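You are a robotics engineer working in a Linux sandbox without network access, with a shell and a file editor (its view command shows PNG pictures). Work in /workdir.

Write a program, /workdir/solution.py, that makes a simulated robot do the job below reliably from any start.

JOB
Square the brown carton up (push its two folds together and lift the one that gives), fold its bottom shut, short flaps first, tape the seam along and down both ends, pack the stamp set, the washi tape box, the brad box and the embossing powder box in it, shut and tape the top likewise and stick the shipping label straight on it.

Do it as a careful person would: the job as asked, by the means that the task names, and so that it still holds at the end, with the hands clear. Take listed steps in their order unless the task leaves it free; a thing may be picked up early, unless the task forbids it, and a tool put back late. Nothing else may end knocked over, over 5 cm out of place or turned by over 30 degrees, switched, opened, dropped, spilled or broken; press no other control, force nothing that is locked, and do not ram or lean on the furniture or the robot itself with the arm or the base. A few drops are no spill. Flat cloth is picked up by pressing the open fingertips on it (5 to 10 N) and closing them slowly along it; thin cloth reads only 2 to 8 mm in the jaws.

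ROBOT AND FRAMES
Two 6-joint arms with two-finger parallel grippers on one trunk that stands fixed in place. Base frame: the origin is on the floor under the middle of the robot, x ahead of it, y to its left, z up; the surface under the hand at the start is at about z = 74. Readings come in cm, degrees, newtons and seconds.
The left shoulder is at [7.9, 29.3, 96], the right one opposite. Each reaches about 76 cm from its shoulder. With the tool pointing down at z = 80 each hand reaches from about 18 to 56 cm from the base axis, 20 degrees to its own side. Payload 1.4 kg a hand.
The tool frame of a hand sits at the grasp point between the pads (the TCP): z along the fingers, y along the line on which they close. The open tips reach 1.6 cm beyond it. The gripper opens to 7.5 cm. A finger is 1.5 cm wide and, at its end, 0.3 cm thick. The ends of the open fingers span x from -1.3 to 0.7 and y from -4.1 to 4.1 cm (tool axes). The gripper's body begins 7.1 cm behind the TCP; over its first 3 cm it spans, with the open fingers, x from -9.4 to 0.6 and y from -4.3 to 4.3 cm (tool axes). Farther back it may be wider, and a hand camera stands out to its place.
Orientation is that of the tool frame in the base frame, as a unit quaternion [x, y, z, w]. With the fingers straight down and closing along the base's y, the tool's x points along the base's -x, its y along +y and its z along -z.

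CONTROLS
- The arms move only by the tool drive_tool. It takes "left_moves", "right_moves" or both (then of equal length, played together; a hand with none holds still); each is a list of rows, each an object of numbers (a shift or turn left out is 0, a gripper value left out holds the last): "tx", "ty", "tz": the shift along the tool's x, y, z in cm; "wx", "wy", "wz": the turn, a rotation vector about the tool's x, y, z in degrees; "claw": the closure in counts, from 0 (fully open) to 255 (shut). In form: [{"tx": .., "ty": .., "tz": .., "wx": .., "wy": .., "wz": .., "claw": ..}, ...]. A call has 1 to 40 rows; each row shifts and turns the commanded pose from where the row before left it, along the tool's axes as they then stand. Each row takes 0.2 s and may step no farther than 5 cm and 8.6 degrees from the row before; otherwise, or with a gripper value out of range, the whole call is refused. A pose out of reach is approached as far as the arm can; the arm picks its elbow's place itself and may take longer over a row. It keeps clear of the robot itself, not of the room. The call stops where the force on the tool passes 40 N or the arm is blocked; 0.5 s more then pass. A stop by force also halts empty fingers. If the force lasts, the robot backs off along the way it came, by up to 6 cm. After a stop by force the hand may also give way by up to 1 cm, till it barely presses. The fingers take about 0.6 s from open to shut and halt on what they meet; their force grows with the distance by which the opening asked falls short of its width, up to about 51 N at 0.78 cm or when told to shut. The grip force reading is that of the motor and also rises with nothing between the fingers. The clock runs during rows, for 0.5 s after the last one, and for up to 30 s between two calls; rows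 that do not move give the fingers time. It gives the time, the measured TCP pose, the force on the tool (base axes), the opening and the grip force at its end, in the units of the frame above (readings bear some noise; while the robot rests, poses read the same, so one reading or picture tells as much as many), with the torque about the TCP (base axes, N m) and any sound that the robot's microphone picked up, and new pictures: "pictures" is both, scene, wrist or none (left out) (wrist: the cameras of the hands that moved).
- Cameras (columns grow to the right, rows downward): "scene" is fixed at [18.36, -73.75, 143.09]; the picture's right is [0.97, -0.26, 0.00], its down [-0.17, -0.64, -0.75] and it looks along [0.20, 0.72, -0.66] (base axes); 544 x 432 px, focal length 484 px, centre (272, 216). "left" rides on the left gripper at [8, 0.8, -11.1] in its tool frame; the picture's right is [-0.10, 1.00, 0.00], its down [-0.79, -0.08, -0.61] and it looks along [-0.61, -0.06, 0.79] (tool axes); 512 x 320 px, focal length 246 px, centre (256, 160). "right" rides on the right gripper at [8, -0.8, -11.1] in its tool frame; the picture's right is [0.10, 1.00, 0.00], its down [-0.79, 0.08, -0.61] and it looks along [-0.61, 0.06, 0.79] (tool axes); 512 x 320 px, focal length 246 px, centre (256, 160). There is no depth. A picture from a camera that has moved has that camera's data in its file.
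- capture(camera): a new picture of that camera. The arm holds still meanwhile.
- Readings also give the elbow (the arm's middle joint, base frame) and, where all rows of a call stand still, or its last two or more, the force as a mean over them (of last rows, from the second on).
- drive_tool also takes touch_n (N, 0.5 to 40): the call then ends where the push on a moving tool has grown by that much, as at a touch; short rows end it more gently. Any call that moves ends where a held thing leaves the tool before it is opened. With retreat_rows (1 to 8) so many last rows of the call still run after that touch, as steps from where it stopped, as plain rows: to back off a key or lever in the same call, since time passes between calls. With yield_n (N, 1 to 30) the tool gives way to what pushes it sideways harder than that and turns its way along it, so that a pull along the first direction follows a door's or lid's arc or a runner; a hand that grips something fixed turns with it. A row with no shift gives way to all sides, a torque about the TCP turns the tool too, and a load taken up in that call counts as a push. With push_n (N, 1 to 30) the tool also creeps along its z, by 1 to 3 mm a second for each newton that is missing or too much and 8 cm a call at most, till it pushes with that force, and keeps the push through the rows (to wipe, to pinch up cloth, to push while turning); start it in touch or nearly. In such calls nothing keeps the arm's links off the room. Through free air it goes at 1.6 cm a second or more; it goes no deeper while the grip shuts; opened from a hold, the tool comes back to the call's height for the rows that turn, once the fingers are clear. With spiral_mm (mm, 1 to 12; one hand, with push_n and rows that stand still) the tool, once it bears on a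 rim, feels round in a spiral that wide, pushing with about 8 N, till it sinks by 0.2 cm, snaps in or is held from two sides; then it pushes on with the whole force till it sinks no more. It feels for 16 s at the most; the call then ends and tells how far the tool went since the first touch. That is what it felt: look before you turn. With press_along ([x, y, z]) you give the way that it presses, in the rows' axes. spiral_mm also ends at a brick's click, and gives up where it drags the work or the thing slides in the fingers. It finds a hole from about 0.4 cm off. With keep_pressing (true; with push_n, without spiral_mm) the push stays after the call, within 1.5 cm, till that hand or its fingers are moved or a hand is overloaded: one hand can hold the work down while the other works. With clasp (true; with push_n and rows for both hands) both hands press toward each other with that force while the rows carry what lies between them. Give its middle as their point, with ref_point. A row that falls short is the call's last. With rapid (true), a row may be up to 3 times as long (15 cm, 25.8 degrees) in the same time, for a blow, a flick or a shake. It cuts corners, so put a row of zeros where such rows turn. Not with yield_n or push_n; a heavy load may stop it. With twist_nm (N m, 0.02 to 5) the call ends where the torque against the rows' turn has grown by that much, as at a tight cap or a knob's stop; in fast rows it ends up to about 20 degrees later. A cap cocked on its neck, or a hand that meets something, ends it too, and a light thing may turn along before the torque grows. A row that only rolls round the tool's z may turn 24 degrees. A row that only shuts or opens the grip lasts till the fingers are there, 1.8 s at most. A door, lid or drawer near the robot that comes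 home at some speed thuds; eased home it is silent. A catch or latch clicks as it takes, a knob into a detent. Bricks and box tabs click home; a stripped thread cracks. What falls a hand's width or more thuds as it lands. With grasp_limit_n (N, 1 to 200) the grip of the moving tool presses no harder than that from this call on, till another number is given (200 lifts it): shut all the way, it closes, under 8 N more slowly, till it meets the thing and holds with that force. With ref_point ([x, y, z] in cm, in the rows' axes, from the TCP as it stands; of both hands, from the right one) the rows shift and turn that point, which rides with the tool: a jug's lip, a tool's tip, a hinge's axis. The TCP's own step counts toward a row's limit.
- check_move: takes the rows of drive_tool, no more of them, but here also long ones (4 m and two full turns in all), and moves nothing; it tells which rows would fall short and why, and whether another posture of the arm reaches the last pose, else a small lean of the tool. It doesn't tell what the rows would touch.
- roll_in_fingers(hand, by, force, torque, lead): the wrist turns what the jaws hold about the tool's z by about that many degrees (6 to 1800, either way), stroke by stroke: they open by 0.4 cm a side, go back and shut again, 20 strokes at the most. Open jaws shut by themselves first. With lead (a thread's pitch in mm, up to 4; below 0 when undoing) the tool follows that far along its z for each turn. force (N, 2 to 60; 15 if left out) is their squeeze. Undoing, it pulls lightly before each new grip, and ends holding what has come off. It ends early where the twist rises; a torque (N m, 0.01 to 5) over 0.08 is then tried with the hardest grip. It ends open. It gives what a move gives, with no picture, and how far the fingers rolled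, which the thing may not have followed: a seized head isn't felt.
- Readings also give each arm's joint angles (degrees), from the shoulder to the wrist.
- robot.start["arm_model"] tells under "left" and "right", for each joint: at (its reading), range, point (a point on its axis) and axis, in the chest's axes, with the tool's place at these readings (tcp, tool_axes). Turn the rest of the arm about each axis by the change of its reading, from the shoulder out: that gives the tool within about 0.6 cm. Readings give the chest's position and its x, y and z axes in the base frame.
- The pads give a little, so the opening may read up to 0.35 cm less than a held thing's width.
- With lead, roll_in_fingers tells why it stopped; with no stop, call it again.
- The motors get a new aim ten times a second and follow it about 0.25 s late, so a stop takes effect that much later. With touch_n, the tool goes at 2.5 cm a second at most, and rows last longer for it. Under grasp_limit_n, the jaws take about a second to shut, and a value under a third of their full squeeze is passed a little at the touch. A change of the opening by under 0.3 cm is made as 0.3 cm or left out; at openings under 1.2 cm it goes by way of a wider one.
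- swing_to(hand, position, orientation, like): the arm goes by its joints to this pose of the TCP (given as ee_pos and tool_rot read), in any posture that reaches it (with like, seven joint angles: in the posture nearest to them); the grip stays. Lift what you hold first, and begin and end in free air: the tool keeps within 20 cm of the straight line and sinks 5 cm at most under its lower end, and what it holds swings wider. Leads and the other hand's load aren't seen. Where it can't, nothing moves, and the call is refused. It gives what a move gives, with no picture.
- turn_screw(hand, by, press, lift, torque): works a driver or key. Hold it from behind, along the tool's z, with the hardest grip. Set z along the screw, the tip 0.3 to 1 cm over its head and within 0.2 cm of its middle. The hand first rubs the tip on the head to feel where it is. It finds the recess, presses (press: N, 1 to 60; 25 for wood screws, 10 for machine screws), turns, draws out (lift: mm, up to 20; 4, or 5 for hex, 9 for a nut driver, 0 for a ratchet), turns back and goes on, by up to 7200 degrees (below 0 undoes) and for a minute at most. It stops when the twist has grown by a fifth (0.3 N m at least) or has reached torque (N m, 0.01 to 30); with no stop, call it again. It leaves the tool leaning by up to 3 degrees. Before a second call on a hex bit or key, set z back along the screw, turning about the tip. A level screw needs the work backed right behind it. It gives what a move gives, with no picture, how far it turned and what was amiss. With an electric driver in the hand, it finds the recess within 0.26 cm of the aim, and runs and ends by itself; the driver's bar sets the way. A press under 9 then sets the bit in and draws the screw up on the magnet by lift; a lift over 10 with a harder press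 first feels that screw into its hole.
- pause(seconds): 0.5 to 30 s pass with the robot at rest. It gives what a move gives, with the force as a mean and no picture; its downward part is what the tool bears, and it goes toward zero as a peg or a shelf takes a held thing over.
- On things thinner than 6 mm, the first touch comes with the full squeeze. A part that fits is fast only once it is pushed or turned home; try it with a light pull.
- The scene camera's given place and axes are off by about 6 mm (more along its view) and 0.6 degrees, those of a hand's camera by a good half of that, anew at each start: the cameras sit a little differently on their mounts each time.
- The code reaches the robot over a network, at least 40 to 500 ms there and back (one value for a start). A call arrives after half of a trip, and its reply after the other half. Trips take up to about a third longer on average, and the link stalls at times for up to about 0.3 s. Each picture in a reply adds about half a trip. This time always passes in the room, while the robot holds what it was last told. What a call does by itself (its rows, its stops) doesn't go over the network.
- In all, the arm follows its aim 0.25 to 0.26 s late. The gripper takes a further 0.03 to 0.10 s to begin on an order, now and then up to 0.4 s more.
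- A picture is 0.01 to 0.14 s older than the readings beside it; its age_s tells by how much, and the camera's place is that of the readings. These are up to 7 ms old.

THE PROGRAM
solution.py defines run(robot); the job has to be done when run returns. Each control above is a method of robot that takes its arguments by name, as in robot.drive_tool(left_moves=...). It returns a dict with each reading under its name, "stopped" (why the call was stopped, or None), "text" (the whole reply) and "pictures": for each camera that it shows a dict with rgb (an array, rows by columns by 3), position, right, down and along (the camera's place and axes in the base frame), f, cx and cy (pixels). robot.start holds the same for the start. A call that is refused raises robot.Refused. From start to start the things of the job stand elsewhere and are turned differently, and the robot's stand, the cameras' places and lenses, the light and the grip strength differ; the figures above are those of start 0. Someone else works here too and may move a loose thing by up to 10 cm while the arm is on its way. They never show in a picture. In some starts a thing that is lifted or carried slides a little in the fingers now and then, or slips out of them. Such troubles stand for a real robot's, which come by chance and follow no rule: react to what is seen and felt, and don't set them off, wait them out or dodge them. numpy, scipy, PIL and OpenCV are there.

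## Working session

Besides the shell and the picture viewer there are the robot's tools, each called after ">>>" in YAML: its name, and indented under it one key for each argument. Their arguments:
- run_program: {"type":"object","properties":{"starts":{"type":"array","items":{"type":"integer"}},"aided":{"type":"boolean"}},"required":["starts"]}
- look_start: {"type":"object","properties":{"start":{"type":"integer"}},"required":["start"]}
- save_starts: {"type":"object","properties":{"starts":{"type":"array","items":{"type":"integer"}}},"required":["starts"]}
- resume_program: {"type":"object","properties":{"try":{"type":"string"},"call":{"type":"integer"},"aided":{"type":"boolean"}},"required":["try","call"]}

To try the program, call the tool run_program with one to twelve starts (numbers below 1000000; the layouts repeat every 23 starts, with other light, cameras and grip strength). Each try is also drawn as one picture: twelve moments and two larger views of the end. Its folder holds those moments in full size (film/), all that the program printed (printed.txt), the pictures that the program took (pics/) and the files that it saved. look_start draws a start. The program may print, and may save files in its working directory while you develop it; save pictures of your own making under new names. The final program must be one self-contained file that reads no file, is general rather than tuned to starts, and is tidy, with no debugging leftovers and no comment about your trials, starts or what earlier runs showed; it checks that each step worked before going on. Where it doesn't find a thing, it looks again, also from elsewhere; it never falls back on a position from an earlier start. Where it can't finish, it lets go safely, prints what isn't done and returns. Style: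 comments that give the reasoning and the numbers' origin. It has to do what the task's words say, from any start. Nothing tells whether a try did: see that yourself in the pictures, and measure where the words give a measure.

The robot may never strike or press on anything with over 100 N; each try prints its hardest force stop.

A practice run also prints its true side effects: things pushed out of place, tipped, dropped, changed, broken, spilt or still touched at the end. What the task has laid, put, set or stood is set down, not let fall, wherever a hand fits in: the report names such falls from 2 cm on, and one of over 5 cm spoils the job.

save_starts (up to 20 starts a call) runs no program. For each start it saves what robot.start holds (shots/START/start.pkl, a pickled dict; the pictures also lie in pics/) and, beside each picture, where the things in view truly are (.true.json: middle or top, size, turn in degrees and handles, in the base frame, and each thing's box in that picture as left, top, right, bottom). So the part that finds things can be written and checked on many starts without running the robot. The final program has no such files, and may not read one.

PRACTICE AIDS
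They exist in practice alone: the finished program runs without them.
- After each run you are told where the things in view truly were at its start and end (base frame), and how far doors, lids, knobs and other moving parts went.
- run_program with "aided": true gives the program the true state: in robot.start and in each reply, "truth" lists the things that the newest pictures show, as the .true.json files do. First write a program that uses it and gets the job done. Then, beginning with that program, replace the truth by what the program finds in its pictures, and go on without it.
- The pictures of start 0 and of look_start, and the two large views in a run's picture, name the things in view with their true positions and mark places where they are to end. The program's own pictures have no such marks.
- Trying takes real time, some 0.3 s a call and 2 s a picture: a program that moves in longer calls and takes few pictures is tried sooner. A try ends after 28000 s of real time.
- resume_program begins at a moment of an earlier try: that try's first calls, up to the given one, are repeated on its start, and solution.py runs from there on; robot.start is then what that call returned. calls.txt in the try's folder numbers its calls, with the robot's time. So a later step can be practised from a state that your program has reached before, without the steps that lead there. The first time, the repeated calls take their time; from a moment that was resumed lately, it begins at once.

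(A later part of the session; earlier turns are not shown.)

```bash
cd /workdir; cat /tmp/dry.txt; ps aux | grep world.py | head
```

```text
0 ok 41s calls 531 rows 4579 pics 153 | drag C(38,-18,-10) | bring -1.8 C(42,-14,-5) 2.8 | bring -55.2 C(40,-14,15) 3.1 | bring -1.1 C(44,-18,35) 2.7 | bring -0.9 C(40,-14,-5) 3.4 | bring 0.4 C(38,-22,15) 2.1 | bring -1.0 C(42,-22,35) 2.2
1 ok 40s calls 516 rows 4532 pics 152 | bring -0.3 C(42,-16,-5) 2.5 | bring -59.3 C(42,-14,15) 2.8 | bring -0.2 C(44,-18,35) 2.7 | bring -0.9 C(40,-16,-5) 2.9 | bring -0.4 C(40,-14,5) 3.4 | bring 0.1 C(40,-24,15) 2.3 | bring -0.1 C(42,-22,35) 2.1
2 ok 40s calls 508 rows 4539 pics 153 | drag C(32,-18,0) | bring -3.0 C(38,-30,-5) 1.8 | bring -52.8 C(38,-14,15) 3.3 | bring -2.0 C(42,-20,35) 2.1 | bring -34.5 C(38,-18,5) 3.4 | bring 0.1 C(34,-28,15) 2.0 | bring -10.5 C(42,-22,35) 2.2
3 ok 39s calls 522 rows 4549 pics 151 | AGAIN no room at the carton's folds | drag C(34,-14,-0) | bring -1.2 C(38,-16,5) 2.4 | bring -11.7 C(44,-18,35) 2.7 | bring -0.9 C(40,-14,-5) 3.4 | bring 0.1 C(40,-24,15) 2.0 | bring -0.1 C(42,-22,35) 2.2
agent    26771  0.0  0.0   4324  2620 ?        S    23:55   0:00 grep world.py
```

```bash
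cd /workdir; python tools/final.py; wc -l solution.py; diff bak/final_141.py solution.py
```

```text
never used: set()
lines 2786 longest [(133, 1590), (134, 1816), (134, 2339), (135, 1655), (135, 2340), (135, 2450), (137, 2440), (138, 1879)] over120 56 over130 11
2786 solution.py
1966a1967,1968
> LEANS = (0, 12, 25)  # degrees off upright at which the handle can be taken, with the lower fingertip clear of the table
> CREEP = V(0, -0.8, -1.3)  # cm and degrees by which the gun creeps on its rim as it is tipped up and laid down again
1990,1991c1992,1994
<     def slide_aim(self, place, way):
<         back, pitch = way
---
>     def slide_aim(self, place, way, share=0.0):
>         """The fingers on the handle. Leaning outward, they reach 8 cm farther; they straighten up along the slide."""
>         back, pitch, lean = way[0], way[1], way[2] * (1 - share)
1993c1996
<         return Aim(p + G @ V(-back, *GRIP[1:]), G @ Ry(-pitch) @ DOWN, O)
---
>         return Aim(p + G @ V(-back, *GRIP[1:]) + 1.9 * sin(lean) * Z, G @ Rx(-lean) @ Ry(-pitch) @ DOWN, O)
1995c1998
<     def plan_slide(self, start, goal):
---
>     def plan_slide(self, start, goal, leans=(0,)):
1997,1998c2000,2002
<             aims = [self.slide_aim(place, way) for place in (start, goal)]
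<             return self.rate(self.right, aims + [backed(aim, 10) for aim in aims], self.obstacles(self.gun)[1:], (), 5)
---
>             aims = [self.slide_aim(start, way), self.slide_aim(goal, way, 1)]
>             aims += [backed(aim, 10) for aim in aims]
>             return self.rate(self.right, aims, self.obstacles(self.gun)[1:], (), 5) - way[2] / 14
2000c2004
<         return best(itertools.product((7.5, 10, 12.5), (0, 15, -10, 30)), rate, 3)
---
>         return best([(back, pitch, lean) for lean in leans for back in (7.5, 10, 12.5) for pitch in (0, 15, -10, 30)], rate, 3)
2004c2008
<         way, rating = self.plan_slide(start, goal)
---
>         way, rating = self.plan_slide(start, goal, LEANS)
2007,2008c2011,2013
<         self.seize(arm, self.gun, lambda place: self.slide_aim(place, way), 5.5, HANDLE_WIDTH)
<         self.move({arm: [self.slide_aim(start + share * (goal - start), way) for share in (0.33, 0.67, 1)]}, 1, 3)
---
>         width = HANDLE_WIDTH + 2.3 * sin(way[2])  # leaning jaws hold it by its edges
>         self.seize(arm, self.gun, lambda place: self.slide_aim(place, way), 5.5, width)
>         self.move({arm: [self.slide_aim(start + share * (goal - start), way, share) for share in (0.33, 0.67, 1)]}, 1, 3)
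2048c2053
<             return min(rating, self.plan_slide(start, place)[1], self.plan_slide(self.gun_home, place)[1]) \
---
>             return min(rating, self.plan_slide(start, place, LEANS)[1], self.plan_slide(self.gun_home, place)[1]) \
2080c2085,2086
<         self.gun_rest, self.gun.p, self.put_back, arm.release = self.gun.place(), None, self.lay_gun_down, None
---
>         self.gun_rest, self.gun.p = self.gun.place() - CREEP, None
>         self.put_back, arm.release = self.lay_gun_down, None
2763d2768
<                 ("put the tape gun back", self.restore_gun),
2764a2770
>                 ("put the tape gun back", self.restore_gun),  # last, since its roll may nudge the carton
```

```bash
cd /workdir; cp solution.py bak/final_144.py; cp -r src bak/src_144; sleep 240; cat /tmp/dry.txt | cut -c1-150
```

```text
0 ok 41s calls 531 rows 4579 pics 153 | drag C(38,-18,-10) | bring -1.8 C(42,-14,-5) 2.8 | bring -55.2 C(40,-14,15) 3.1 | bring -1.1 C(44,-18,35) 2.7 
1 ok 40s calls 516 rows 4532 pics 152 | bring -0.3 C(42,-16,-5) 2.5 | bring -59.3 C(42,-14,15) 2.8 | bring -0.2 C(44,-18,35) 2.7 | bring -0.9 C(40,-16
2 ok 40s calls 508 rows 4539 pics 153 | drag C(32,-18,0) | bring -3.0 C(38,-30,-5) 1.8 | bring -52.8 C(38,-14,15) 3.3 | bring -2.0 C(42,-20,35) 2.1 | 
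3 ok 39s calls 522 rows 4549 pics 151 | AGAIN no room at the carton's folds | drag C(34,-14,-0) | bring -1.2 C(38,-16,5) 2.4 | bring -11.7 C(44,-18,35
4 ok 29s calls 521 rows 4621 pics 148 | bring -34.5 C(46,-20,25) 0.7 | bring 0.7 C(46,-20,25) 0.7 | bring -0.1 C(48,-20,35) 2.3 | bring -0.9 C(46,-16,
5 ok 34s calls 546 rows 4803 pics 164 | drag C(36,-28,-0) | bring -1.1 C(42,-22,-5) 2.7 | bring -34.5 C(40,-22,15) 2.3 | bring -0.1 C(42,-22,35) 2.1 |
6 ok 32s calls 510 rows 4527 pics 148 | bring -8.6 C(42,-16,-5) 2.5 | bring -59.3 C(40,-14,15) 3.1 | bring -1.1 C(44,-18,35) 2.7 | bring -0.9 C(40,-14
7 ok 32s calls 507 rows 4523 pics 147 | bring 0.3 C(42,-16,-5) 2.5 | bring -59.3 C(40,-14,15) 3.1 | bring -1.1 C(44,-18,35) 2.7 | bring -0.9 C(40,-14,
8 ok 33s calls 541 rows 4746 pics 164 | drag C(40,-26,-10) | bring -1.5 C(42,-20,-5) 3.2 | bring -13.6 C(42,-22,15) 1.9 | bring -0.1 C(42,-20,35) 2.1 
9 ok 33s calls 530 rows 4696 pics 158 | drag C(42,-26,-0) | bring -47.0 C(42,-20,15) 2.2 | bring -0.1 C(44,-18,35) 2.7 | bring -34.5 C(40,-20,-5) 2.5 
10 ok 34s calls 513 rows 4503 pics 145 | bring -34.5 C(42,-14,15) 2.8 | bring -0.2 C(44,-18,35) 2.7 | bring -0.9 C(40,-14,-5) 3.4 | bring -34.5 C(42,-
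11 ok 31s calls 527 rows 4782 pics 159 | bring -0.3 C(42,-18,-5) 3.2 | bring -64.1 C(42,-14,15) 2.8 | bring -0.2 C(44,-18,35) 2.7 | bring -0.9 C(40,-1
12 ok 27s calls 483 rows 4295 pics 147 | bring -1.3 C(42,-18,-5) 3.1 | bring -64.1 C(40,-16,15) 3.0 | bring -0.9 C(44,-18,35) 2.7 | bring -0.9 C(42,-1
13 ok 37s calls 522 rows 4695 pics 149 | bring -1.8 C(42,-14,-5) 2.8 | bring -55.2 C(40,-14,15) 3.1 | bring -1.1 C(44,-18,35) 2.7 | bring -0.9 C(40,-1
14 ok 35s calls 519 rows 4772 pics 153 | !!margin right 0.6 square_up.square.move | !!margin right 0.6 peer.go.travel | bring -39.6 C(40,-18,15) 2.8 |
15 ok 34s calls 521 rows 4616 pics 146 | bring -68.8 C(42,-14,15) 2.8 | bring -0.2 C(44,-18,35) 2.7 | bring -0.9 C(40,-14,-5) 3.4 | bring -34.5 C(42,-
16 ok 34s calls 522 rows 4638 pics 150 | bring -5.3 C(42,-18,-5) 3.2 | bring -64.1 C(42,-14,15) 2.8 | bring -0.2 C(44,-18,35) 2.7 | bring -0.9 C(40,-1
17 ok 39s calls 522 rows 4767 pics 146 | bring -18.8 C(42,-14,15) 2.8 | bring -0.2 C(44,-18,35) 2.7 | bring -0.9 C(40,-14,-5) 3.4 | bring -34.5 C(42,-
18 ok 28s calls 484 rows 4429 pics 147 | !!margin right 0.6 upend.carry.move | !!margin right 0.6 peer.go.travel | bring -37.3 C(40,-18,15) 2.8 | brin
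```

>>> run_program:
  starts: [87,88,89,90,91,92,93,94,95,96,97,98]

```text
start 87: the program ran to its end; ended at 1750 s after 865 calls; force stops 0; side effects: none; picture: runs/144_start87/film.png
truly, at the start (base frame, cm): brown carton middle [45.9, -21.1, 74.2], turned -88.0 degrees; stamp set middle [46.3, -2.9, 75.5], turned 147.0 degrees; brown carton inside top [41.7, -21.3, 81.3], turned -88.0 degrees; washi tape box middle [36.0, 5.7, 75.9], turned -8.0 degrees; brad box middle [61.8, -15.3, 75.2], turned 123.0 degrees; embossing powder box middle [34.8, -2.5, 75.7], turned 18.0 degrees; shipping label middle [63.9, 2.0, 81.5], turned -90.0 degrees; brown carton left bottom flap middle [37.8, -18.4, 74.8], turned to 0.0 degrees (shut 90.0, open 0.0); brown carton front bottom flap middle [37.6, -21.4, 74.2], turned to 0.0 degrees (shut 90.0, open 0.0); brown carton back bottom flap middle [38.1, -35.4, 75.1], turned to 0.0 degrees (shut 90.0, open 0.0); brown carton left wall middle [45.8, -18.1, 74.8], turned to 2.0 degrees (shut 90.0, open 0.0); brown carton back wall middle [46.5, -35.1, 75.1], turned to 178.0 degrees (shut 90.0, open 0.0); brown carton left top flap middle [53.8, -17.8, 74.8], turned to 0.0 degrees (shut 90.0, open 0.0); brown carton front top flap middle [54.3, -20.8, 74.2], turned to 0.0 degrees (shut 90.0, open 0.0); brown carton back top flap middle [54.9, -34.7, 75.1], turned to 0.0 degrees (shut 90.0, open 0.0); red tape gun middle [47.4, -56.8, 76.9], turned 10.0 degrees
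truly, at the end (base frame, cm): brown carton middle [47.4, -17.6, 79.0], turned -57.0 degrees; shipping label middle [41.5, -22.5, 84.0], turned -147.0 degrees; brown carton back top flap middle [38.7, -24.0, 83.8], turned to 90.3 degrees (shut 90.0, open 0.0); brown carton back wall middle [35.7, -25.9, 79.0], turned to 92.3 degrees (shut 90.0, open 0.0); brown carton right top flap middle [45.1, -27.4, 83.4], turned to 90.4 degrees (shut 90.0, open 0.0); brown carton left top flap middle [38.1, -16.1, 83.1], turned to 95.1 degrees (shut 90.0, open 0.0); brown carton right wall middle [47.1, -30.3, 79.0], turned to 87.7 degrees (shut 90.0, open 0.0); brown carton front top flap middle [44.5, -19.6, 83.8], turned to 90.4 degrees (shut 90.0, open 0.0); brown carton left wall middle [36.0, -13.2, 79.0], turned to 87.7 degrees (shut 90.0, open 0.0); red tape gun middle [47.5, -57.0, 76.9], turned 10.0 degrees
truly, parts that move: brown carton left bottom flap turns from 90 (shut) to 0 (open) degrees: 0 at the start, 0 to 156.7 on the way, 89.7 at the end; brown carton front bottom flap turns from 90 (shut) to 0 (open) degrees: 0 at the start, -2.1 to 90.5 on the way, 90 at the end; brown carton back bottom flap turns from 90 (shut) to 0 (open) degrees: 0 at the start, -2.9 to 90.6 on the way, 90 at the end; brown carton left wall turns from 90 (shut) to 0 (open) degrees: 2 at the start, 2 to 135 on the way, 87.7 at the end; brown carton back wall turns from 90 (shut) to 0 (open) degrees: 178 at the start, 45 to 178 on the way, 92.3 at the end; brown carton left top flap turns from 90 (shut) to 0 (open) degrees: 0 at the start, -58.2 to 156.9 on the way, 95.1 at the end; brown carton front top flap turns from 90 (shut) to 0 (open) degrees: 0 at the start, -3.9 to 90.5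 on the way, 90.4 at the end; brown carton back top flap turns from 90 (shut) to 0 (open) degrees: 0 at the start, -0.4 to 90.4 on the way, 90.3 at the end
The carton is packed, taped and labelled.

start 88: the program ran to its end; ended at 1780 s after 922 calls; force stops 0; side effects: none; picture: runs/144_start88/film.png
truly, at the start (base frame, cm): brown carton middle [42.5, -15.8, 74.2], turned -90.0 degrees; stamp set middle [41.1, 0.3, 75.5], turned -62.0 degrees; brown carton inside top [38.3, -15.8, 81.3], turned -90.0 degrees; washi tape box middle [35.0, 10.3, 75.9], turned 0.0 degrees; brad box middle [51.6, 3.4, 75.2], turned 120.0 degrees; embossing powder box middle [59.3, -6.8, 75.7], turned 103.0 degrees; shipping label middle [61.0, 6.2, 81.5], turned -90.0 degrees; brown carton left bottom flap middle [34.5, -12.7, 74.8], turned to 0.0 degrees (shut 90.0, open 0.0); brown carton front bottom flap middle [34.1, -15.8, 74.2], turned to 0.0 degrees (shut 90.0, open 0.0); brown carton left wall middle [42.5, -12.7, 74.8], turned to 2.0 degrees (shut 90.0, open 0.0); brown carton back bottom flap middle [34.1, -29.7, 75.1], turned to 0.0 degrees (shut 90.0, open 0.0); brown carton right bottom flap middle [34.5, -32.8, 74.4], turned to -0.0 degrees (shut 90.0, open 0.0); brown carton back wall middle [42.5, -29.7, 75.1], turned to 178.0 degrees (shut 90.0, open 0.0); brown carton left top flap middle [50.5, -12.7, 74.8], turned to 0.0 degrees (shut 90.0, open 0.0); brown carton right wall middle [42.5, -32.8, 74.4], turned to 2.0 degrees (shut 90.0, open 0.0); brown carton front top flap middle [50.9, -15.8, 74.2], turned to 0.0 degrees (shut 90.0, open 0.0)
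truly, at the end (base frame, cm): brown carton middle [48.8, -18.5, 79.0], turned -57.0 degrees; shipping label middle [43.2, -23.4, 84.0], turned -147.0 degrees
truly, parts that move: brown carton left bottom flap turns from 90 (shut) to 0 (open) degrees: 0 at the start, 0 to 157.6 on the way, 89.7 at the end; brown carton front bottom flap turns from 90 (shut) to 0 (open) degrees: 0 at the start, -1.5 to 90.5 on the way, 90 at the end; brown carton left wall turns from 90 (shut) to 0 (open) degrees: 2 at the start, 2 to 135 on the way, 87.2 at the end; brown carton back bottom flap turns from 90 (shut) to 0 (open) degrees: 0 at the start, -1.5 to 90.6 on the way, 90.1 at the end; brown carton right bottom flap turns from 90 (shut) to 0 (open) degrees: -0 at the start, -0 to 163.2 on the way, 89.7 at the end; brown carton back wall turns from 90 (shut) to 0 (open) degrees: 178 at the start, 45 to 178 on the way, 92.8 at the end; brown carton left top flap turns from 90 (shut) to 0 (open) degrees: 0 at the start, -53.6 to 156.6 on the way, 94.6 at the end; brown carton right wall turns from 90 (shut) to 0 (open) degrees: 2 at the start, 2 to 135 on the way, 87.2 at the end
Trying again: missed the embossing powder box
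Trying again: a short flap has not been folded
The carton is packed, taped and labelled.

start 89: the program ran to its end; ended at 1759 s after 920 calls; force stops 0; side effects: none; picture: runs/144_start89/film.png
truly, at the start (base frame, cm): stamp set middle [43.1, 9.7, 75.5], turned 146.0 degrees; brown carton inside top [43.9, -7.0, 81.3], turned -91.0 degrees; washi tape box middle [37.9, 18.6, 75.9], turned 2.0 degrees; brad box middle [54.9, 9.0, 75.2], turned -58.0 degrees; embossing powder box middle [54.2, 20.4, 75.7], turned -162.0 degrees; shipping label middle [63.6, 16.5, 81.5], turned -90.0 degrees; brown carton front bottom flap middle [39.7, -6.9, 74.2], turned to 0.0 degrees (shut 90.0, open 0.0); brown carton back bottom flap middle [39.6, -20.9, 75.1], turned to 0.0 degrees (shut 90.0, open 0.0); brown carton left bottom flap middle [40.2, -3.9, 74.8], turned to 0.0 degrees (shut 90.0, open 0.0); brown carton back wall middle [48.0, -21.0, 75.1], turned to 178.0 degrees (shut 90.0, open 0.0); brown carton left wall middle [48.2, -4.0, 74.8], turned to 2.0 degrees (shut 90.0, open 0.0); brown carton right wall middle [48.0, -24.1, 74.4], turned to 2.0 degrees (shut 90.0, open 0.0); brown carton left top flap middle [56.2, -4.1, 74.8], turned to 0.0 degrees (shut 90.0, open 0.0); brown carton front top flap middle [56.5, -7.1, 74.2], turned to 0.0 degrees (shut 90.0, open 0.0); brown carton back top flap middle [56.4, -21.1, 75.1], turned to 0.0 degrees (shut 90.0, open 0.0); red tape gun middle [52.4, -41.9, 76.9], turned 10.0 degrees
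truly, at the end (base frame, cm): brown carton middle [49.1, -17.9, 79.0], turned -57.0 degrees; shipping label middle [42.9, -23.3, 84.0], turned -148.0 degrees
truly, parts that move: brown carton front bottom flap turns from 90 (shut) to 0 (open) degrees: 0 at the start, -1.6 to 90.6 on the way, 90 at the end; brown carton back bottom flap turns from 90 (shut) to 0 (open) degrees: 0 at the start, -1.8 to 90.7 on the way, 90 at the end; brown carton left bottom flap turns from 90 (shut) to 0 (open) degrees: 0 at the start, 0 to 157.8 on the way, 89.7 at the end; brown carton back wall turns from 90 (shut) to 0 (open) degrees: 178 at the start, 45 to 178 on the way, 92.8 at the end; brown carton left wall turns from 90 (shut) to 0 (open) degrees: 2 at the start, 2 to 135 on the way, 87.2 at the end; brown carton right wall turns from 90 (shut) to 0 (open) degrees: 2 at the start, 2 to 135 on the way, 87.2 at the end; brown carton left top flap turns from 90 (shut) to 0 (open) degrees: 0 at the start, -51.5 to 159.2 on the way, 96.6 at the end; brown carton front top flap turns from 90 (shut) to 0 (open) degrees: 0 at the start, -2.3 to 90.5 on the way, 90.3 at the end
The carton is packed, taped and labelled.

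start 90: the program ran to its end; ended at 2611 s after 1352 calls; force stops 0; side effects: none; picture: runs/144_start90/film.png
truly, at the start (base frame, cm): brown carton middle [40.6, -6.4, 74.2], turned -80.0 degrees; stamp set middle [37.6, 12.7, 75.5], turned 8.0 degrees; brown carton inside top [36.5, -7.1, 81.3], turned -80.0 degrees; washi tape box middle [36.7, 21.0, 75.9], turned 9.0 degrees; brad box middle [50.7, 10.2, 75.2], turned 174.0 degrees; embossing powder box middle [53.7, 18.4, 75.7], turned -105.0 degrees; shipping label middle [69.9, 17.0, 81.5], turned -82.0 degrees; brown carton front bottom flap middle [32.4, -7.8, 74.2], turned to 0.0 degrees (shut 90.0, open 0.0); brown carton left bottom flap middle [32.2, -4.8, 74.8], turned to 0.0 degrees (shut 90.0, open 0.0); brown carton back bottom flap middle [34.8, -21.6, 75.1], turned to 0.0 degrees (shut 90.0, open 0.0); brown carton left wall middle [40.1, -3.4, 74.8], turned to 2.0 degrees (shut 90.0, open 0.0); brown carton right bottom flap middle [35.7, -24.5, 74.4], turned to -0.0 degrees (shut 90.0, open 0.0); brown carton back wall middle [43.0, -20.2, 75.1], turned to 178.0 degrees (shut 90.0, open 0.0); brown carton right wall middle [43.5, -23.2, 74.4], turned to 2.0 degrees (shut 90.0, open 0.0); brown carton left top flap middle [48.0, -2.1, 74.8], turned to 0.0 degrees (shut 90.0, open 0.0); brown carton front top flap middle [48.9, -5.0, 74.2], turned to 0.0 degrees (shut 90.0, open 0.0)
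truly, at the end (base frame, cm): brown carton middle [39.0, -16.2, 79.0], turned -94.0 degrees; stamp set middle [34.7, -21.2, 76.2], turned -89.0 degrees; brown carton inside top [31.8, -15.8, 74.8], turned -94.0 degrees; washi tape box middle [28.5, -14.7, 76.5], turned 94.0 degrees; brad box middle [37.5, 8.6, 75.2], turned 150.0 degrees; embossing powder box middle [53.7, 18.4, 75.7], turned -105.0 degrees; shipping label middle [69.9, 17.0, 81.5], turned -82.0 degrees; brown carton right top flap middle [31.1, -27.4, 86.6], turned to -26.4 degrees (shut 90.0, open 0.0); brown carton right wall middle [31.2, -25.8, 79.0], turned to 91.1 degrees (shut 90.0, open 0.0); brown carton back top flap middle [24.6, -15.1, 87.4], turned to -1.4 degrees (shut 90.0, open 0.0); folded purple t-shirt middle [44.0, -72.4, 77.0], turned -91.0 degrees; folded purple t-shirt middle [44.4, -70.9, 75.0], turned -91.0 degrees; brown carton back wall middle [24.6, -15.1, 79.0], turned to 88.9 degrees (shut 90.0, open 0.0); brown carton left top flap middle [32.5, -4.1, 86.7], turned to -23.2 degrees (shut 90.0, open 0.0); brown carton front top flap middle [39.1, -16.3, 87.4], turned to -1.4 degrees (shut 90.0, open 0.0); brown carton back bottom flap middle [28.2, -15.3, 74.2], turned to 89.9 degrees (shut 90.0, open 0.0)
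truly, parts that move: brown carton front bottom flap turns from 90 (shut) to 0 (open) degrees: 0 at the start, 0 to 90.8 on the way, 89.8 at the end; brown carton left bottom flap turns from 90 (shut) to 0 (open) degrees: 0 at the start, 0 to 158.5 on the way, 89.7 at the end; brown carton back bottom flap turns from 90 (shut) to 0 (open) degrees: 0 at the start, 0 to 90.7 on the way, 89.9 at the end; brown carton left wall turns from 90 (shut) to 0 (open) degrees: 2 at the start, 2 to 135 on the way, 91.1 at the end; brown carton right bottom flap turns from 90 (shut) to 0 (open) degrees: -0 at the start, -0 to 163.9 on the way, 89.7 at the end; brown carton back wall turns from 90 (shut) to 0 (open) degrees: 178 at the start, 45 to 178 on the way, 88.9 at the end; brown carton right wall turns from 90 (shut) to 0 (open) degrees: 2 at the start, 2 to 135 on the way, 91.1 at the end; brown carton left top flap turns from 90 (shut) to 0 (open) degrees: 0 at the start, -51.2 to 0.1 on the way, -23.2 at the end
Trying again: cannot see the tape gun
Trying again: missed the stamp set
Trying again: the brad box does not go down
Trying again: the brad box does not go down
Trying again: the brad box does not go down
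Trying again: the brad box does not go down
Trying again: the brad box does not go down
Trying again: the brad box does not go down
Trying again: the brad box does not go down
Trying again: the brad box does not go down
Trying again: the brad box does not go down
Giving up: the brad box does not go down
Not done: pack the brad box; pack the embossing powder box; slide the boxes together; fold the top shut; tape the top; stick the label on; put the tape gun back

start 91: the program ran to its end; ended at 1934 s after 973 calls; force stops 0; side effects: none; picture: runs/144_start91/film.png
truly, at the start (base frame, cm): brown carton middle [47.5, -5.8, 74.2], turned -90.0 degrees; stamp set middle [40.0, 11.8, 75.5], turned 0.0 degrees; brown carton inside top [43.3, -5.8, 81.3], turned -90.0 degrees; washi tape box middle [35.9, 20.0, 75.9], turned -108.0 degrees; brad box middle [67.2, 3.9, 75.2], turned 111.0 degrees; embossing powder box middle [55.2, 14.2, 75.7], turned -73.0 degrees; shipping label middle [66.0, 16.2, 81.5], turned -90.0 degrees; brown carton back bottom flap middle [39.1, -19.7, 75.1], turned to 0.0 degrees (shut 90.0, open 0.0); brown carton front bottom flap middle [39.1, -5.8, 74.2], turned to 0.0 degrees (shut 90.0, open 0.0); brown carton left bottom flap middle [39.5, -2.7, 74.8], turned to 0.0 degrees (shut 90.0, open 0.0); brown carton right bottom flap middle [39.5, -22.8, 74.4], turned to -0.0 degrees (shut 90.0, open 0.0); brown carton back wall middle [47.5, -19.7, 75.1], turned to 178.0 degrees (shut 90.0, open 0.0); brown carton left wall middle [47.5, -2.7, 74.8], turned to 2.0 degrees (shut 90.0, open 0.0); brown carton right wall middle [47.5, -22.8, 74.4], turned to 2.0 degrees (shut 90.0, open 0.0); brown carton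 back top flap middle [55.9, -19.7, 75.1], turned to 0.0 degrees (shut 90.0, open 0.0); brown carton left top flap middle [55.5, -2.7, 74.8], turned to 0.0 degrees (shut 90.0, open 0.0)
truly, at the end (base frame, cm): brown carton middle [50.0, -15.6, 79.0], turned -49.0 degrees; shipping label middle [44.8, -20.8, 84.0], turned -138.0 degrees; brown carton back wall middle [39.5, -25.4, 79.0], turned to 92.4 degrees (shut 90.0, open 0.0); brown carton back top flap middle [42.2, -23.1, 83.8], turned to 90.2 degrees (shut 90.0, open 0.0); folded purple t-shirt middle [43.6, -72.0, 77.0], turned -89.0 degrees; folded purple t-shirt middle [44.2, -71.4, 75.0], turned -92.0 degrees; brown carton right top flap middle [49.0, -25.6, 83.4], turned to 90.2 degrees (shut 90.0, open 0.0); red tape gun middle [52.3, -42.1, 76.9], turned 10.0 degrees; brown carton left top flap middle [40.5, -15.4, 83.1], turned to 95.5 degrees (shut 90.0, open 0.0); brown carton right wall middle [51.4, -28.2, 79.0], turned to 87.6 degrees (shut 90.0, open 0.0); brown carton front top flap middle [47.3, -17.9, 83.8], turned to 90.4 degrees (shut 90.0, open 0.0)
truly, parts that move: brown carton back bottom flap turns from 90 (shut) to 0 (open) degrees: 0 at the start, -2.1 to 90.6 on the way, 90 at the end; brown carton front bottom flap turns from 90 (shut) to 0 (open) degrees: 0 at the start, -1.7 to 90.5 on the way, 90 at the end; brown carton left bottom flap turns from 90 (shut) to 0 (open) degrees: 0 at the start, 0 to 158 on the way, 89.7 at the end; brown carton right bottom flap turns from 90 (shut) to 0 (open) degrees: -0 at the start, -0 to 163.7 on the way, 89.7 at the end; brown carton back wall turns from 90 (shut) to 0 (open) degrees: 178 at the start, 45 to 178 on the way, 92.4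 at the end; brown carton left wall turns from 90 (shut) to 0 (open) degrees: 2 at the start, 2 to 135 on the way, 87.6 at the end; brown carton right wall turns from 90 (shut) to 0 (open) degrees: 2 at the start, 2 to 135 on the way, 87.6 at the end; brown carton back top flap turns from 90 (shut) to 0 (open) degrees: 0 at the start, 0 to 90.4 on the way, 90.2 at the end
Trying again: missed the stamp set
The carton is packed, taped and labelled.

start 92: the program ran to its end; ended at 1752 s after 905 calls; force stops 0; side effects: none; picture: runs/144_start92/film.png
truly, at the start (base frame, cm): stamp set middle [30.0, 6.8, 75.5], turned 0.0 degrees; brown carton inside top [27.8, -8.9, 81.3], turned -81.0 degrees; washi tape box middle [29.7, 13.8, 75.9], turned -170.0 degrees; brad box middle [50.7, 0.7, 75.2], turned -5.0 degrees; embossing powder box middle [44.0, 10.8, 75.7], turned 153.0 degrees; shipping label middle [56.9, 12.6, 81.5], turned -93.0 degrees; brown carton left wall middle [31.5, -5.3, 74.8], turned to 2.0 degrees (shut 90.0, open 0.0); brown carton left bottom flap middle [23.6, -6.6, 74.8], turned to 0.0 degrees (shut 90.0, open 0.0); brown carton front bottom flap middle [23.7, -9.6, 74.2], turned to 0.0 degrees (shut 90.0, open 0.0); brown carton left top flap middle [39.4, -4.0, 74.8], turned to 0.0 degrees (shut 90.0, open 0.0); brown carton front top flap middle [40.3, -6.9, 74.2], turned to 0.0 degrees (shut 90.0, open 0.0); brown carton back wall middle [34.3, -22.0, 75.1], turned to 178.0 degrees (shut 90.0, open 0.0); brown carton back bottom flap middle [26.0, -23.4, 75.1], turned to 0.0 degrees (shut 90.0, open 0.0); brown carton back top flap middle [42.6, -20.7, 75.1], turned to 0.0 degrees (shut 90.0, open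 0.0); brown carton right wall middle [34.8, -25.0, 74.4], turned to 2.0 degrees (shut 90.0, open 0.0); brown carton right bottom flap middle [26.9, -26.3, 74.4], turned to -0.0 degrees (shut 90.0, open 0.0)
truly, at the end (base frame, cm): shipping label middle [44.7, -21.1, 84.0], turned -136.0 degrees; label feeder middle [59.5, 12.5, 77.7], turned -93.0 degrees
truly, parts that move: brown carton left wall turns from 90 (shut) to 0 (open) degrees: 2 at the start, 2 to 135 on the way, 89.8 at the end; brown carton left bottom flap turns from 90 (shut) to 0 (open) degrees: 0 at the start, 0 to 157.9 on the way, 89.7 at the end; brown carton front bottom flap turns from 90 (shut) to 0 (open) degrees: 0 at the start, -1.8 to 91 on the way, 90 at the end; brown carton left top flap turns from 90 (shut) to 0 (open) degrees: 0 at the start, -52.6 to 154.5 on the way, 93.7 at the end; brown carton front top flap turns from 90 (shut) to 0 (open) degrees: 0 at the start, -3.2 to 90.4 on the way, 90.3 at the end; brown carton back wall turns from 90 (shut) to 0 (open) degrees: 178 at the start, 45 to 178 on the way, 90.2 at the end; brown carton back bottom flap turns from 90 (shut) to 0 (open) degrees: 0 at the start, -1.6 to 91 on the way, 90 at the end; brown carton back top flap turns from 90 (shut) to 0 (open) degrees: 0 at the start, -0.8 to 90.4 on the way, 90.3 at the end
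Trying again: a short flap has not been folded
The carton is packed, taped and labelled.

start 93: the program ran to its end; ended at 1818 s after 849 calls; force stops 0; side effects: none; picture: runs/144_start93/film.png
truly, at the start (base frame, cm): stamp set middle [32.2, -0.2, 75.5], turned 12.0 degrees; brown carton inside top [34.0, -21.8, 81.3], turned -72.0 degrees; washi tape box middle [27.1, 8.6, 75.9], turned -94.0 degrees; brad box middle [42.7, 0.9, 75.2], turned 5.0 degrees; embossing powder box middle [33.9, 9.1, 75.7], turned -98.0 degrees; shipping label middle [51.1, 5.9, 81.5], turned -92.0 degrees; brown carton front bottom flap middle [30.0, -23.1, 74.2], turned to 0.0 degrees (shut 90.0, open 0.0); brown carton left bottom flap middle [29.4, -20.1, 74.8], turned to 0.0 degrees (shut 90.0, open 0.0); brown carton back bottom flap middle [34.3, -36.4, 75.1], turned to 0.0 degrees (shut 90.0, open 0.0); brown carton left wall middle [37.1, -17.7, 74.8], turned to 2.0 degrees (shut 90.0, open 0.0); brown carton back wall middle [42.2, -33.9, 75.1], turned to 178.0 degrees (shut 90.0, open 0.0); brown carton right bottom flap middle [35.6, -39.2, 74.4], turned to -0.0 degrees (shut 90.0, open 0.0); brown carton left top flap middle [44.7, -15.2, 74.8], turned to 0.0 degrees (shut 90.0, open 0.0); brown carton front top flap middle [46.0, -18.0, 74.2], turned to 0.0 degrees (shut 90.0, open 0.0); brown carton back top flap middle [50.2, -31.3, 75.1], turned to 0.0 degrees (shut 90.0, open 0.0); red tape gun middle [42.4, -51.9, 76.9], turned 10.0 degrees
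truly, at the end (base frame, cm): shipping label middle [43.3, -21.9, 84.0], turned -149.0 degrees; label feeder middle [53.7, 5.8, 77.7], turned -92.0 degrees
truly, parts that move: brown carton front bottom flap turns from 90 (shut) to 0 (open) degrees: 0 at the start, -1.2 to 90.5 on the way, 90 at the end; brown carton left bottom flap turns from 90 (shut) to 0 (open) degrees: 0 at the start, 0 to 157.9 on the way, 89.7 at the end; brown carton back bottom flap turns from 90 (shut) to 0 (open) degrees: 0 at the start, -0.9 to 90.6 on the way, 90 at the end; brown carton left wall turns from 90 (shut) to 0 (open) degrees: 2 at the start, 2 to 135 on the way, 87.7 at the end; brown carton back wall turns from 90 (shut) to 0 (open) degrees: 178 at the start, 45 to 178 on the way, 92.3 at the end; brown carton right bottom flap turns from 90 (shut) to 0 (open) degrees: -0 at the start, -0 to 160.9 on the way, 89.7 at the end; brown carton left top flap turns from 90 (shut) to 0 (open) degrees: 0 at the start, -51.9 to 156.8 on the way, 95 at the end; brown carton front top flap turns from 90 (shut) to 0 (open) degrees: 0 at the start, -3.2 to 90.4 on the way, 90.3 at the end
The carton is packed, taped and labelled.

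start 94: the program ran to its end; ended at 2341 s after 1023 calls; force stops 0; side effects: none; picture: runs/144_start94/film.png
truly, at the start (base frame, cm): brown carton middle [29.1, -13.9, 74.2], turned -68.0 degrees; stamp set middle [29.1, 4.6, 75.5], turned 161.0 degrees; brown carton inside top [25.3, -15.5, 81.3], turned -68.0 degrees; washi tape box middle [23.1, 16.6, 75.9], turned -5.0 degrees; brad box middle [41.5, 8.3, 75.2], turned -69.0 degrees; embossing powder box middle [49.5, -10.8, 75.7], turned -55.0 degrees; shipping label middle [53.1, 12.2, 81.5], turned -93.0 degrees; brown carton back wall middle [34.5, -26.9, 75.1], turned to 178.0 degrees (shut 90.0, open 0.0); brown carton back bottom flap middle [26.7, -30.1, 75.1], turned to 0.0 degrees (shut 90.0, open 0.0); brown carton back top flap middle [42.2, -23.7, 75.1], turned to 0.0 degrees (shut 90.0, open 0.0); brown carton front bottom flap middle [21.4, -17.1, 74.2], turned to 0.0 degrees (shut 90.0, open 0.0); brown carton left wall middle [28.0, -11.1, 74.8], turned to 2.0 degrees (shut 90.0, open 0.0); brown carton left bottom flap middle [20.6, -14.2, 74.8], turned to 0.0 degrees (shut 90.0, open 0.0); brown carton front top flap middle [36.9, -10.7, 74.2], turned to 0.0 degrees (shut 90.0, open 0.0); brown carton left top flap middle [35.4, -8.1, 74.8], turned to 0.0 degrees (shut 90.0, open 0.0); red tape gun middle [37.4, -46.9, 76.9], turned 10.0 degrees
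truly, at the end (base frame, cm): brown carton middle [48.0, -19.6, 79.0], turned -56.0 degrees; shipping label middle [41.7, -24.4, 84.0], turned -148.0 degrees; brown carton back top flap middle [39.3, -25.9, 83.8], turned to 90.2 degrees (shut 90.0, open 0.0); brown carton back wall middle [36.3, -27.9, 79.0], turned to 91.5 degrees (shut 90.0, open 0.0); brown carton right top flap middle [45.8, -29.3, 83.4], turned to 90.0 degrees (shut 90.0, open 0.0); brown carton left top flap middle [38.5, -18.2, 83.2], turned to 93.3 degrees (shut 90.0, open 0.0); red tape gun middle [37.5, -47.2, 76.9], turned 10.0 degrees; brown carton front top flap middle [45.1, -21.6, 83.8], turned to 90.3 degrees (shut 90.0, open 0.0); brown carton right wall middle [47.8, -32.2, 79.0], turned to 88.5 degrees (shut 90.0, open 0.0); brown carton left wall middle [36.5, -15.3, 79.0], turned to 88.5 degrees (shut 90.0, open 0.0); carton leaflet middle [65.8, -18.4, 87.3], turned -91.0 degrees
truly, parts that move: brown carton back wall turns from 90 (shut) to 0 (open) degrees: 178 at the start, 45 to 178 on the way, 91.5 at the end; brown carton back bottom flap turns from 90 (shut) to 0 (open) degrees: 0 at the start, -1.5 to 90.7 on the way, 90 at the end; brown carton back top flap turns from 90 (shut) to 0 (open) degrees: 0 at the start, -0.8 to 90.4 on the way, 90.2 at the end; brown carton front bottom flap turns from 90 (shut) to 0 (open) degrees: 0 at the start, -1.6 to 90.6 on the way, 90 at the end; brown carton left wall turns from 90 (shut) to 0 (open) degrees: 2 at the start, 2 to 135 on the way, 88.5 at the end; brown carton left bottom flap turns from 90 (shut) to 0 (open) degrees: 0 at the start, 0 to 156.9 on the way, 89.7 at the end; brown carton front top flap turns from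 90 (shut) to 0 (open) degrees: 0 at the start, -4.8 to 90.4 on the way, 90.3 at the end; brown carton left top flap turns from 90 (shut) to 0 (open) degrees: 0 at the start, -53.4 to 153.7 on the way, 93.3 at the end
Trying again: cannot make out the carton
Trying again: cannot make out the carton
Trying again: cannot make out the carton
Trying again: cannot make out the carton
The carton is packed, taped and labelled.

start 95: the program ran to its end; ended at 2021 s after 890 calls; force stops 0; side effects: none; picture: runs/144_start95/film.png
truly, at the start (base frame, cm): stamp set middle [21.7, 10.6, 75.5], turned 174.0 degrees; brown carton inside top [25.5, -10.9, 81.3], turned -62.0 degrees; washi tape box middle [38.9, 10.9, 75.9], turned -1.0 degrees; brad box middle [45.0, -2.9, 75.2], turned 77.0 degrees; embossing powder box middle [22.3, 19.9, 75.7], turned 160.0 degrees; shipping label middle [51.9, 16.1, 81.5], turned -87.0 degrees; brown carton back wall middle [35.7, -21.4, 75.1], turned to 178.0 degrees (shut 90.0, open 0.0); brown carton left wall middle [27.8, -6.3, 74.8], turned to 2.0 degrees (shut 90.0, open 0.0); brown carton front bottom flap middle [21.8, -12.9, 74.2], turned to 0.0 degrees (shut 90.0, open 0.0); brown carton back bottom flap middle [28.3, -25.3, 75.1], turned to 0.0 degrees (shut 90.0, open 0.0); brown carton left bottom flap middle [20.7, -10.0, 74.8], turned to 0.0 degrees (shut 90.0, open 0.0); brown carton front top flap middle [36.6, -5.1, 74.2], turned to 0.0 degrees (shut 90.0, open 0.0); brown carton back top flap middle [43.1, -17.5, 75.1], turned to 0.0 degrees (shut 90.0, open 0.0); brown carton left top flap middle [34.9, -2.6, 74.8], turned to 0.0 degrees (shut 90.0, open 0.0); red tape gun middle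 [37.4, -41.9, 76.9], turned 10.0 degrees; carton leaflet middle [66.9, -12.7, 87.3], turned -90.0 degrees
truly, at the end (base frame, cm): brown carton middle [50.6, -16.4, 79.0], turned -54.0 degrees; shipping label middle [44.6, -21.2, 84.0], turned -144.0 degrees; label feeder middle [54.4, 16.2, 77.7], turned -87.0 degrees; folded purple t-shirt middle [28.5, -71.9, 77.0], turned -89.0 degrees
truly, parts that move: brown carton back wall turns from 90 (shut) to 0 (open) degrees: 178 at the start, 45 to 178 on the way, 91.5 at the end; brown carton left wall turns from 90 (shut) to 0 (open) degrees: 2 at the start, 2 to 135 on the way, 88.5 at the end; brown carton front bottom flap turns from 90 (shut) to 0 (open) degrees: 0 at the start, -1.6 to 90.6 on the way, 90.3 at the end; brown carton back bottom flap turns from 90 (shut) to 0 (open) degrees: 0 at the start, -1.5 to 90.7 on the way, 90 at the end; brown carton left bottom flap turns from 90 (shut) to 0 (open) degrees: 0 at the start, 0 to 158.1 on the way, 89.7 at the end; brown carton front top flap turns from 90 (shut) to 0 (open) degrees: 0 at the start, -3.1 to 90.5 on the way, 90.3 at the end; brown carton back top flap turns from 90 (shut) to 0 (open) degrees: 0 at the start, -0.8 to 90.4 on the way, 90.2 at the end; brown carton left top flap turns from 90 (shut) to 0 (open) degrees: 0 at the start, -52.3 to 155.5 on the way, 94.4 at the end
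Trying again: no room at the carton's folds
The carton is packed, taped and labelled.

start 96: the program ran to its end; ended at 2692 s after 1409 calls; force stops 0; side effects: none; picture: runs/144_start96/film.png
truly, at the start (base frame, cm): brown carton middle [47.5, -17.9, 74.2], turned -93.0 degrees; stamp set middle [49.8, 0.1, 75.5], turned 96.0 degrees; brown carton inside top [43.3, -17.7, 81.3], turned -93.0 degrees; washi tape box middle [46.1, 9.4, 75.9], turned -21.0 degrees; brad box middle [59.7, -3.0, 75.2], turned -45.0 degrees; embossing powder box middle [56.8, 10.4, 75.7], turned 0.0 degrees; shipping label middle [71.3, 7.1, 81.5], turned -84.0 degrees; brown carton left bottom flap middle [39.7, -14.5, 74.8], turned to 0.0 degrees (shut 90.0, open 0.0); brown carton front bottom flap middle [39.2, -17.5, 74.2], turned to 0.0 degrees (shut 90.0, open 0.0); brown carton left wall middle [47.7, -14.9, 74.8], turned to 2.0 degrees (shut 90.0, open 0.0); brown carton back bottom flap middle [38.5, -31.5, 75.1], turned to 0.0 degrees (shut 90.0, open 0.0); brown carton back wall middle [46.9, -31.9, 75.1], turned to 178.0 degrees (shut 90.0, open 0.0); brown carton left top flap middle [55.7, -15.3, 74.8], turned to 0.0 degrees (shut 90.0, open 0.0); brown carton front top flap middle [55.9, -18.3, 74.2], turned to 0.0 degrees (shut 90.0, open 0.0); brown carton back top flap middle [55.2, -32.3, 75.1], turned to 0.0 degrees (shut 90.0, open 0.0)
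truly, at the end (base frame, cm): brown carton middle [53.5, -15.3, 79.0], turned -57.0 degrees; shipping label middle [47.4, -19.4, 84.0], turned -146.0 degrees; brown carton back wall middle [41.8, -23.6, 79.0], turned to 92.3 degrees (shut 90.0, open 0.0); brown carton back top flap middle [44.8, -21.7, 83.8], turned to 90.2 degrees (shut 90.0, open 0.0); brown carton right top flap middle [51.1, -25.1, 83.4], turned to 90.0 degrees (shut 90.0, open 0.0); brown carton left top flap middle [44.1, -13.8, 83.1], turned to 95.0 degrees (shut 90.0, open 0.0); brown carton right wall middle [53.2, -28.0, 79.0], turned to 87.7 degrees (shut 90.0, open 0.0); brown carton front top flap middle [50.5, -17.2, 83.8], turned to 90.3 degrees (shut 90.0, open 0.0); brown carton left wall middle [42.1, -10.9, 79.0], turned to 87.7 degrees (shut 90.0, open 0.0); red tape gun middle [57.1, -52.6, 76.9], turned 9.0 degrees
truly, parts that move: brown carton left bottom flap turns from 90 (shut) to 0 (open) degrees: 0 at the start, 0 to 157.6 on the way, 89.7 at the end; brown carton front bottom flap turns from 90 (shut) to 0 (open) degrees: 0 at the start, -1.9 to 90.5 on the way, 90 at the end; brown carton left wall turns from 90 (shut) to 0 (open) degrees: 2 at the start, 2 to 135 on the way, 87.7 at the end; brown carton back bottom flap turns from 90 (shut) to 0 (open) degrees: 0 at the start, -3.1 to 90.5 on the way, 90 at the end; brown carton back wall turns from 90 (shut) to 0 (open) degrees: 178 at the start, 45 to 178 on the way, 92.3 at the end; brown carton left top flap turns from 90 (shut) to 0 (open) degrees: 0 at the start, -56.9 to 157.1 on the way, 95 at the end; brown carton front top flap turns from 90 (shut) to 0 (open) degrees: 0 at the start, -3.8 to 90.4 on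 the way, 90.3 at the end; brown carton back top flap turns from 90 (shut) to 0 (open) degrees: 0 at the start, -0.1 to 90.4 on the way, 90.2 at the end
Trying again: a short flap has not been folded
Trying again: a pose is out of reach
Trying again: missed the brad box
Trying again: a pose is out of reach
Trying again: a pose is out of reach
Trying again: a pose is out of reach
The carton is packed, taped and labelled.

start 97: the program ran to its end; ended at 2015 s after 1079 calls; force stops 0; side effects: none; picture: runs/144_start97/film.png
truly, at the start (base frame, cm): stamp set middle [40.9, -5.5, 75.5], turned 5.0 degrees; brown carton inside top [38.3, -20.8, 81.3], turned -90.0 degrees; washi tape box middle [37.2, 6.5, 75.9], turned 82.0 degrees; brad box middle [60.1, -11.7, 75.2], turned 122.0 degrees; embossing powder box middle [51.8, 6.2, 75.7], turned 171.0 degrees; shipping label middle [61.0, 1.2, 81.5], turned -90.0 degrees; brown carton back bottom flap middle [34.1, -34.7, 75.1], turned to 0.0 degrees (shut 90.0, open 0.0); brown carton front bottom flap middle [34.1, -20.8, 74.2], turned to 0.0 degrees (shut 90.0, open 0.0); brown carton left bottom flap middle [34.5, -17.7, 74.8], turned to 0.0 degrees (shut 90.0, open 0.0); brown carton back wall middle [42.5, -34.7, 75.1], turned to 178.0 degrees (shut 90.0, open 0.0); brown carton left wall middle [42.5, -17.7, 74.8], turned to 2.0 degrees (shut 90.0, open 0.0); brown carton right wall middle [42.5, -37.8, 74.4], turned to 2.0 degrees (shut 90.0, open 0.0); brown carton back top flap middle [50.9, -34.7, 75.1], turned to 0.0 degrees (shut 90.0, open 0.0); brown carton front top flap middle [50.9, -20.8, 74.2], turned to 0.0 degrees (shut 90.0, open 0.0); brown carton left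 top flap middle [50.5, -17.7, 74.8], turned to 0.0 degrees (shut 90.0, open 0.0); red tape gun middle [47.4, -56.9, 76.9], turned 10.0 degrees
truly, at the end (base frame, cm): brown carton middle [49.7, -17.7, 79.0], turned -56.0 degrees; shipping label middle [43.8, -22.4, 84.0], turned -147.0 degrees
truly, parts that move: brown carton back bottom flap turns from 90 (shut) to 0 (open) degrees: 0 at the start, -2.4 to 90.6 on the way, 90 at the end; brown carton front bottom flap turns from 90 (shut) to 0 (open) degrees: 0 at the start, -1.8 to 90.6 on the way, 90.1 at the end; brown carton left bottom flap turns from 90 (shut) to 0 (open) degrees: 0 at the start, 0 to 156.8 on the way, 89.7 at the end; brown carton back wall turns from 90 (shut) to 0 (open) degrees: 178 at the start, 45 to 178 on the way, 91.7 at the end; brown carton left wall turns from 90 (shut) to 0 (open) degrees: 2 at the start, 2 to 135 on the way, 88.3 at the end; brown carton right wall turns from 90 (shut) to 0 (open) degrees: 2 at the start, 2 to 135 on the way, 88.3 at the end; brown carton back top flap turns from 90 (shut) to 0 (open) degrees: 0 at the start, -0.1 to 90.4 on the way, 90.3 at the end; brown carton front top flap turns from 90 (shut) to 0 (open) degrees: 0 at the start, -3.9 to 90.5 on the way, 90.4 at the end
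Trying again: missed the embossing powder box
The carton is packed, taped and labelled.

start 98: the program ran to its end; ended at 2000 s after 932 calls; force stops 0; side effects: none; picture: runs/144_start98/film.png
truly, at the start (base frame, cm): brown carton middle [32.3, -4.4, 74.2], turned -80.0 degrees; stamp set middle [53.8, 0.6, 75.5], turned 176.0 degrees; brown carton inside top [28.2, -5.1, 81.3], turned -80.0 degrees; washi tape box middle [29.9, 23.7, 75.9], turned 105.0 degrees; brad box middle [44.7, 15.9, 75.2], turned -120.0 degrees; embossing powder box middle [30.8, 14.1, 75.7], turned 142.0 degrees; shipping label middle [57.8, 22.3, 81.5], turned -94.0 degrees; brown carton left bottom flap middle [23.9, -2.8, 74.8], turned to 0.0 degrees (shut 90.0, open 0.0); brown carton front bottom flap middle [24.1, -5.8, 74.2], turned to 0.0 degrees (shut 90.0, open 0.0); brown carton left wall middle [31.8, -1.4, 74.8], turned to 2.0 degrees (shut 90.0, open 0.0); brown carton back bottom flap middle [26.4, -19.6, 75.1], turned to 0.0 degrees (shut 90.0, open 0.0); brown carton back wall middle [34.7, -18.2, 75.1], turned to 178.0 degrees (shut 90.0, open 0.0); brown carton left top flap middle [39.7, -0.1, 74.8], turned to 0.0 degrees (shut 90.0, open 0.0); brown carton front top flap middle [40.6, -3.0, 74.2], turned to 0.0 degrees (shut 90.0, open 0.0); brown carton back top flap middle [43.0, -16.8, 75.1], turned to 0.0 degrees (shut 90.0, open 0.0); red tape gun middle [42.4, -36.8, 76.9], turned 10.0 degrees
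truly, at the end (base frame, cm): brown carton middle [51.3, -12.8, 79.0], turned -47.0 degrees; shipping label middle [46.8, -18.7, 84.0], turned -136.0 degrees; label feeder middle [60.4, 22.1, 77.7], turned -94.0 degrees; folded purple t-shirt middle [33.5, -66.9, 77.0], turned -89.0 degrees; folded purple t-shirt middle [34.2, -66.3, 75.0], turned -91.0 degrees
truly, parts that move: brown carton left bottom flap turns from 90 (shut) to 0 (open) degrees: 0 at the start, 0 to 157.8 on the way, 89.7 at the end; brown carton front bottom flap turns from 90 (shut) to 0 (open) degrees: 0 at the start, -2.1 to 90.5 on the way, 90 at the end; brown carton left wall turns from 90 (shut) to 0 (open) degrees: 2 at the start, 2 to 135 on the way, 87.2 at the end; brown carton back bottom flap turns from 90 (shut) to 0 (open) degrees: 0 at the start, -1.8 to 90.6 on the way, 90 at the end; brown carton back wall turns from 90 (shut) to 0 (open) degrees: 178 at the start, 45 to 178 on the way, 92.8 at the end; brown carton left top flap turns from 90 (shut) to 0 (open) degrees: 0 at the start, -51.8 to 158.2 on the way, 95.9 at the end; brown carton front top flap turns from 90 (shut) to 0 (open) degrees: 0 at the start, -3.9 to 90.4 on the way, 90.3 at the end; brown carton back top flap turns from 90 (shut) to 0 (open) degrees: 0 at the start, -0.2 to 90.4 on the way, 90.2 at the end
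The carton is packed, taped and labelled.
```

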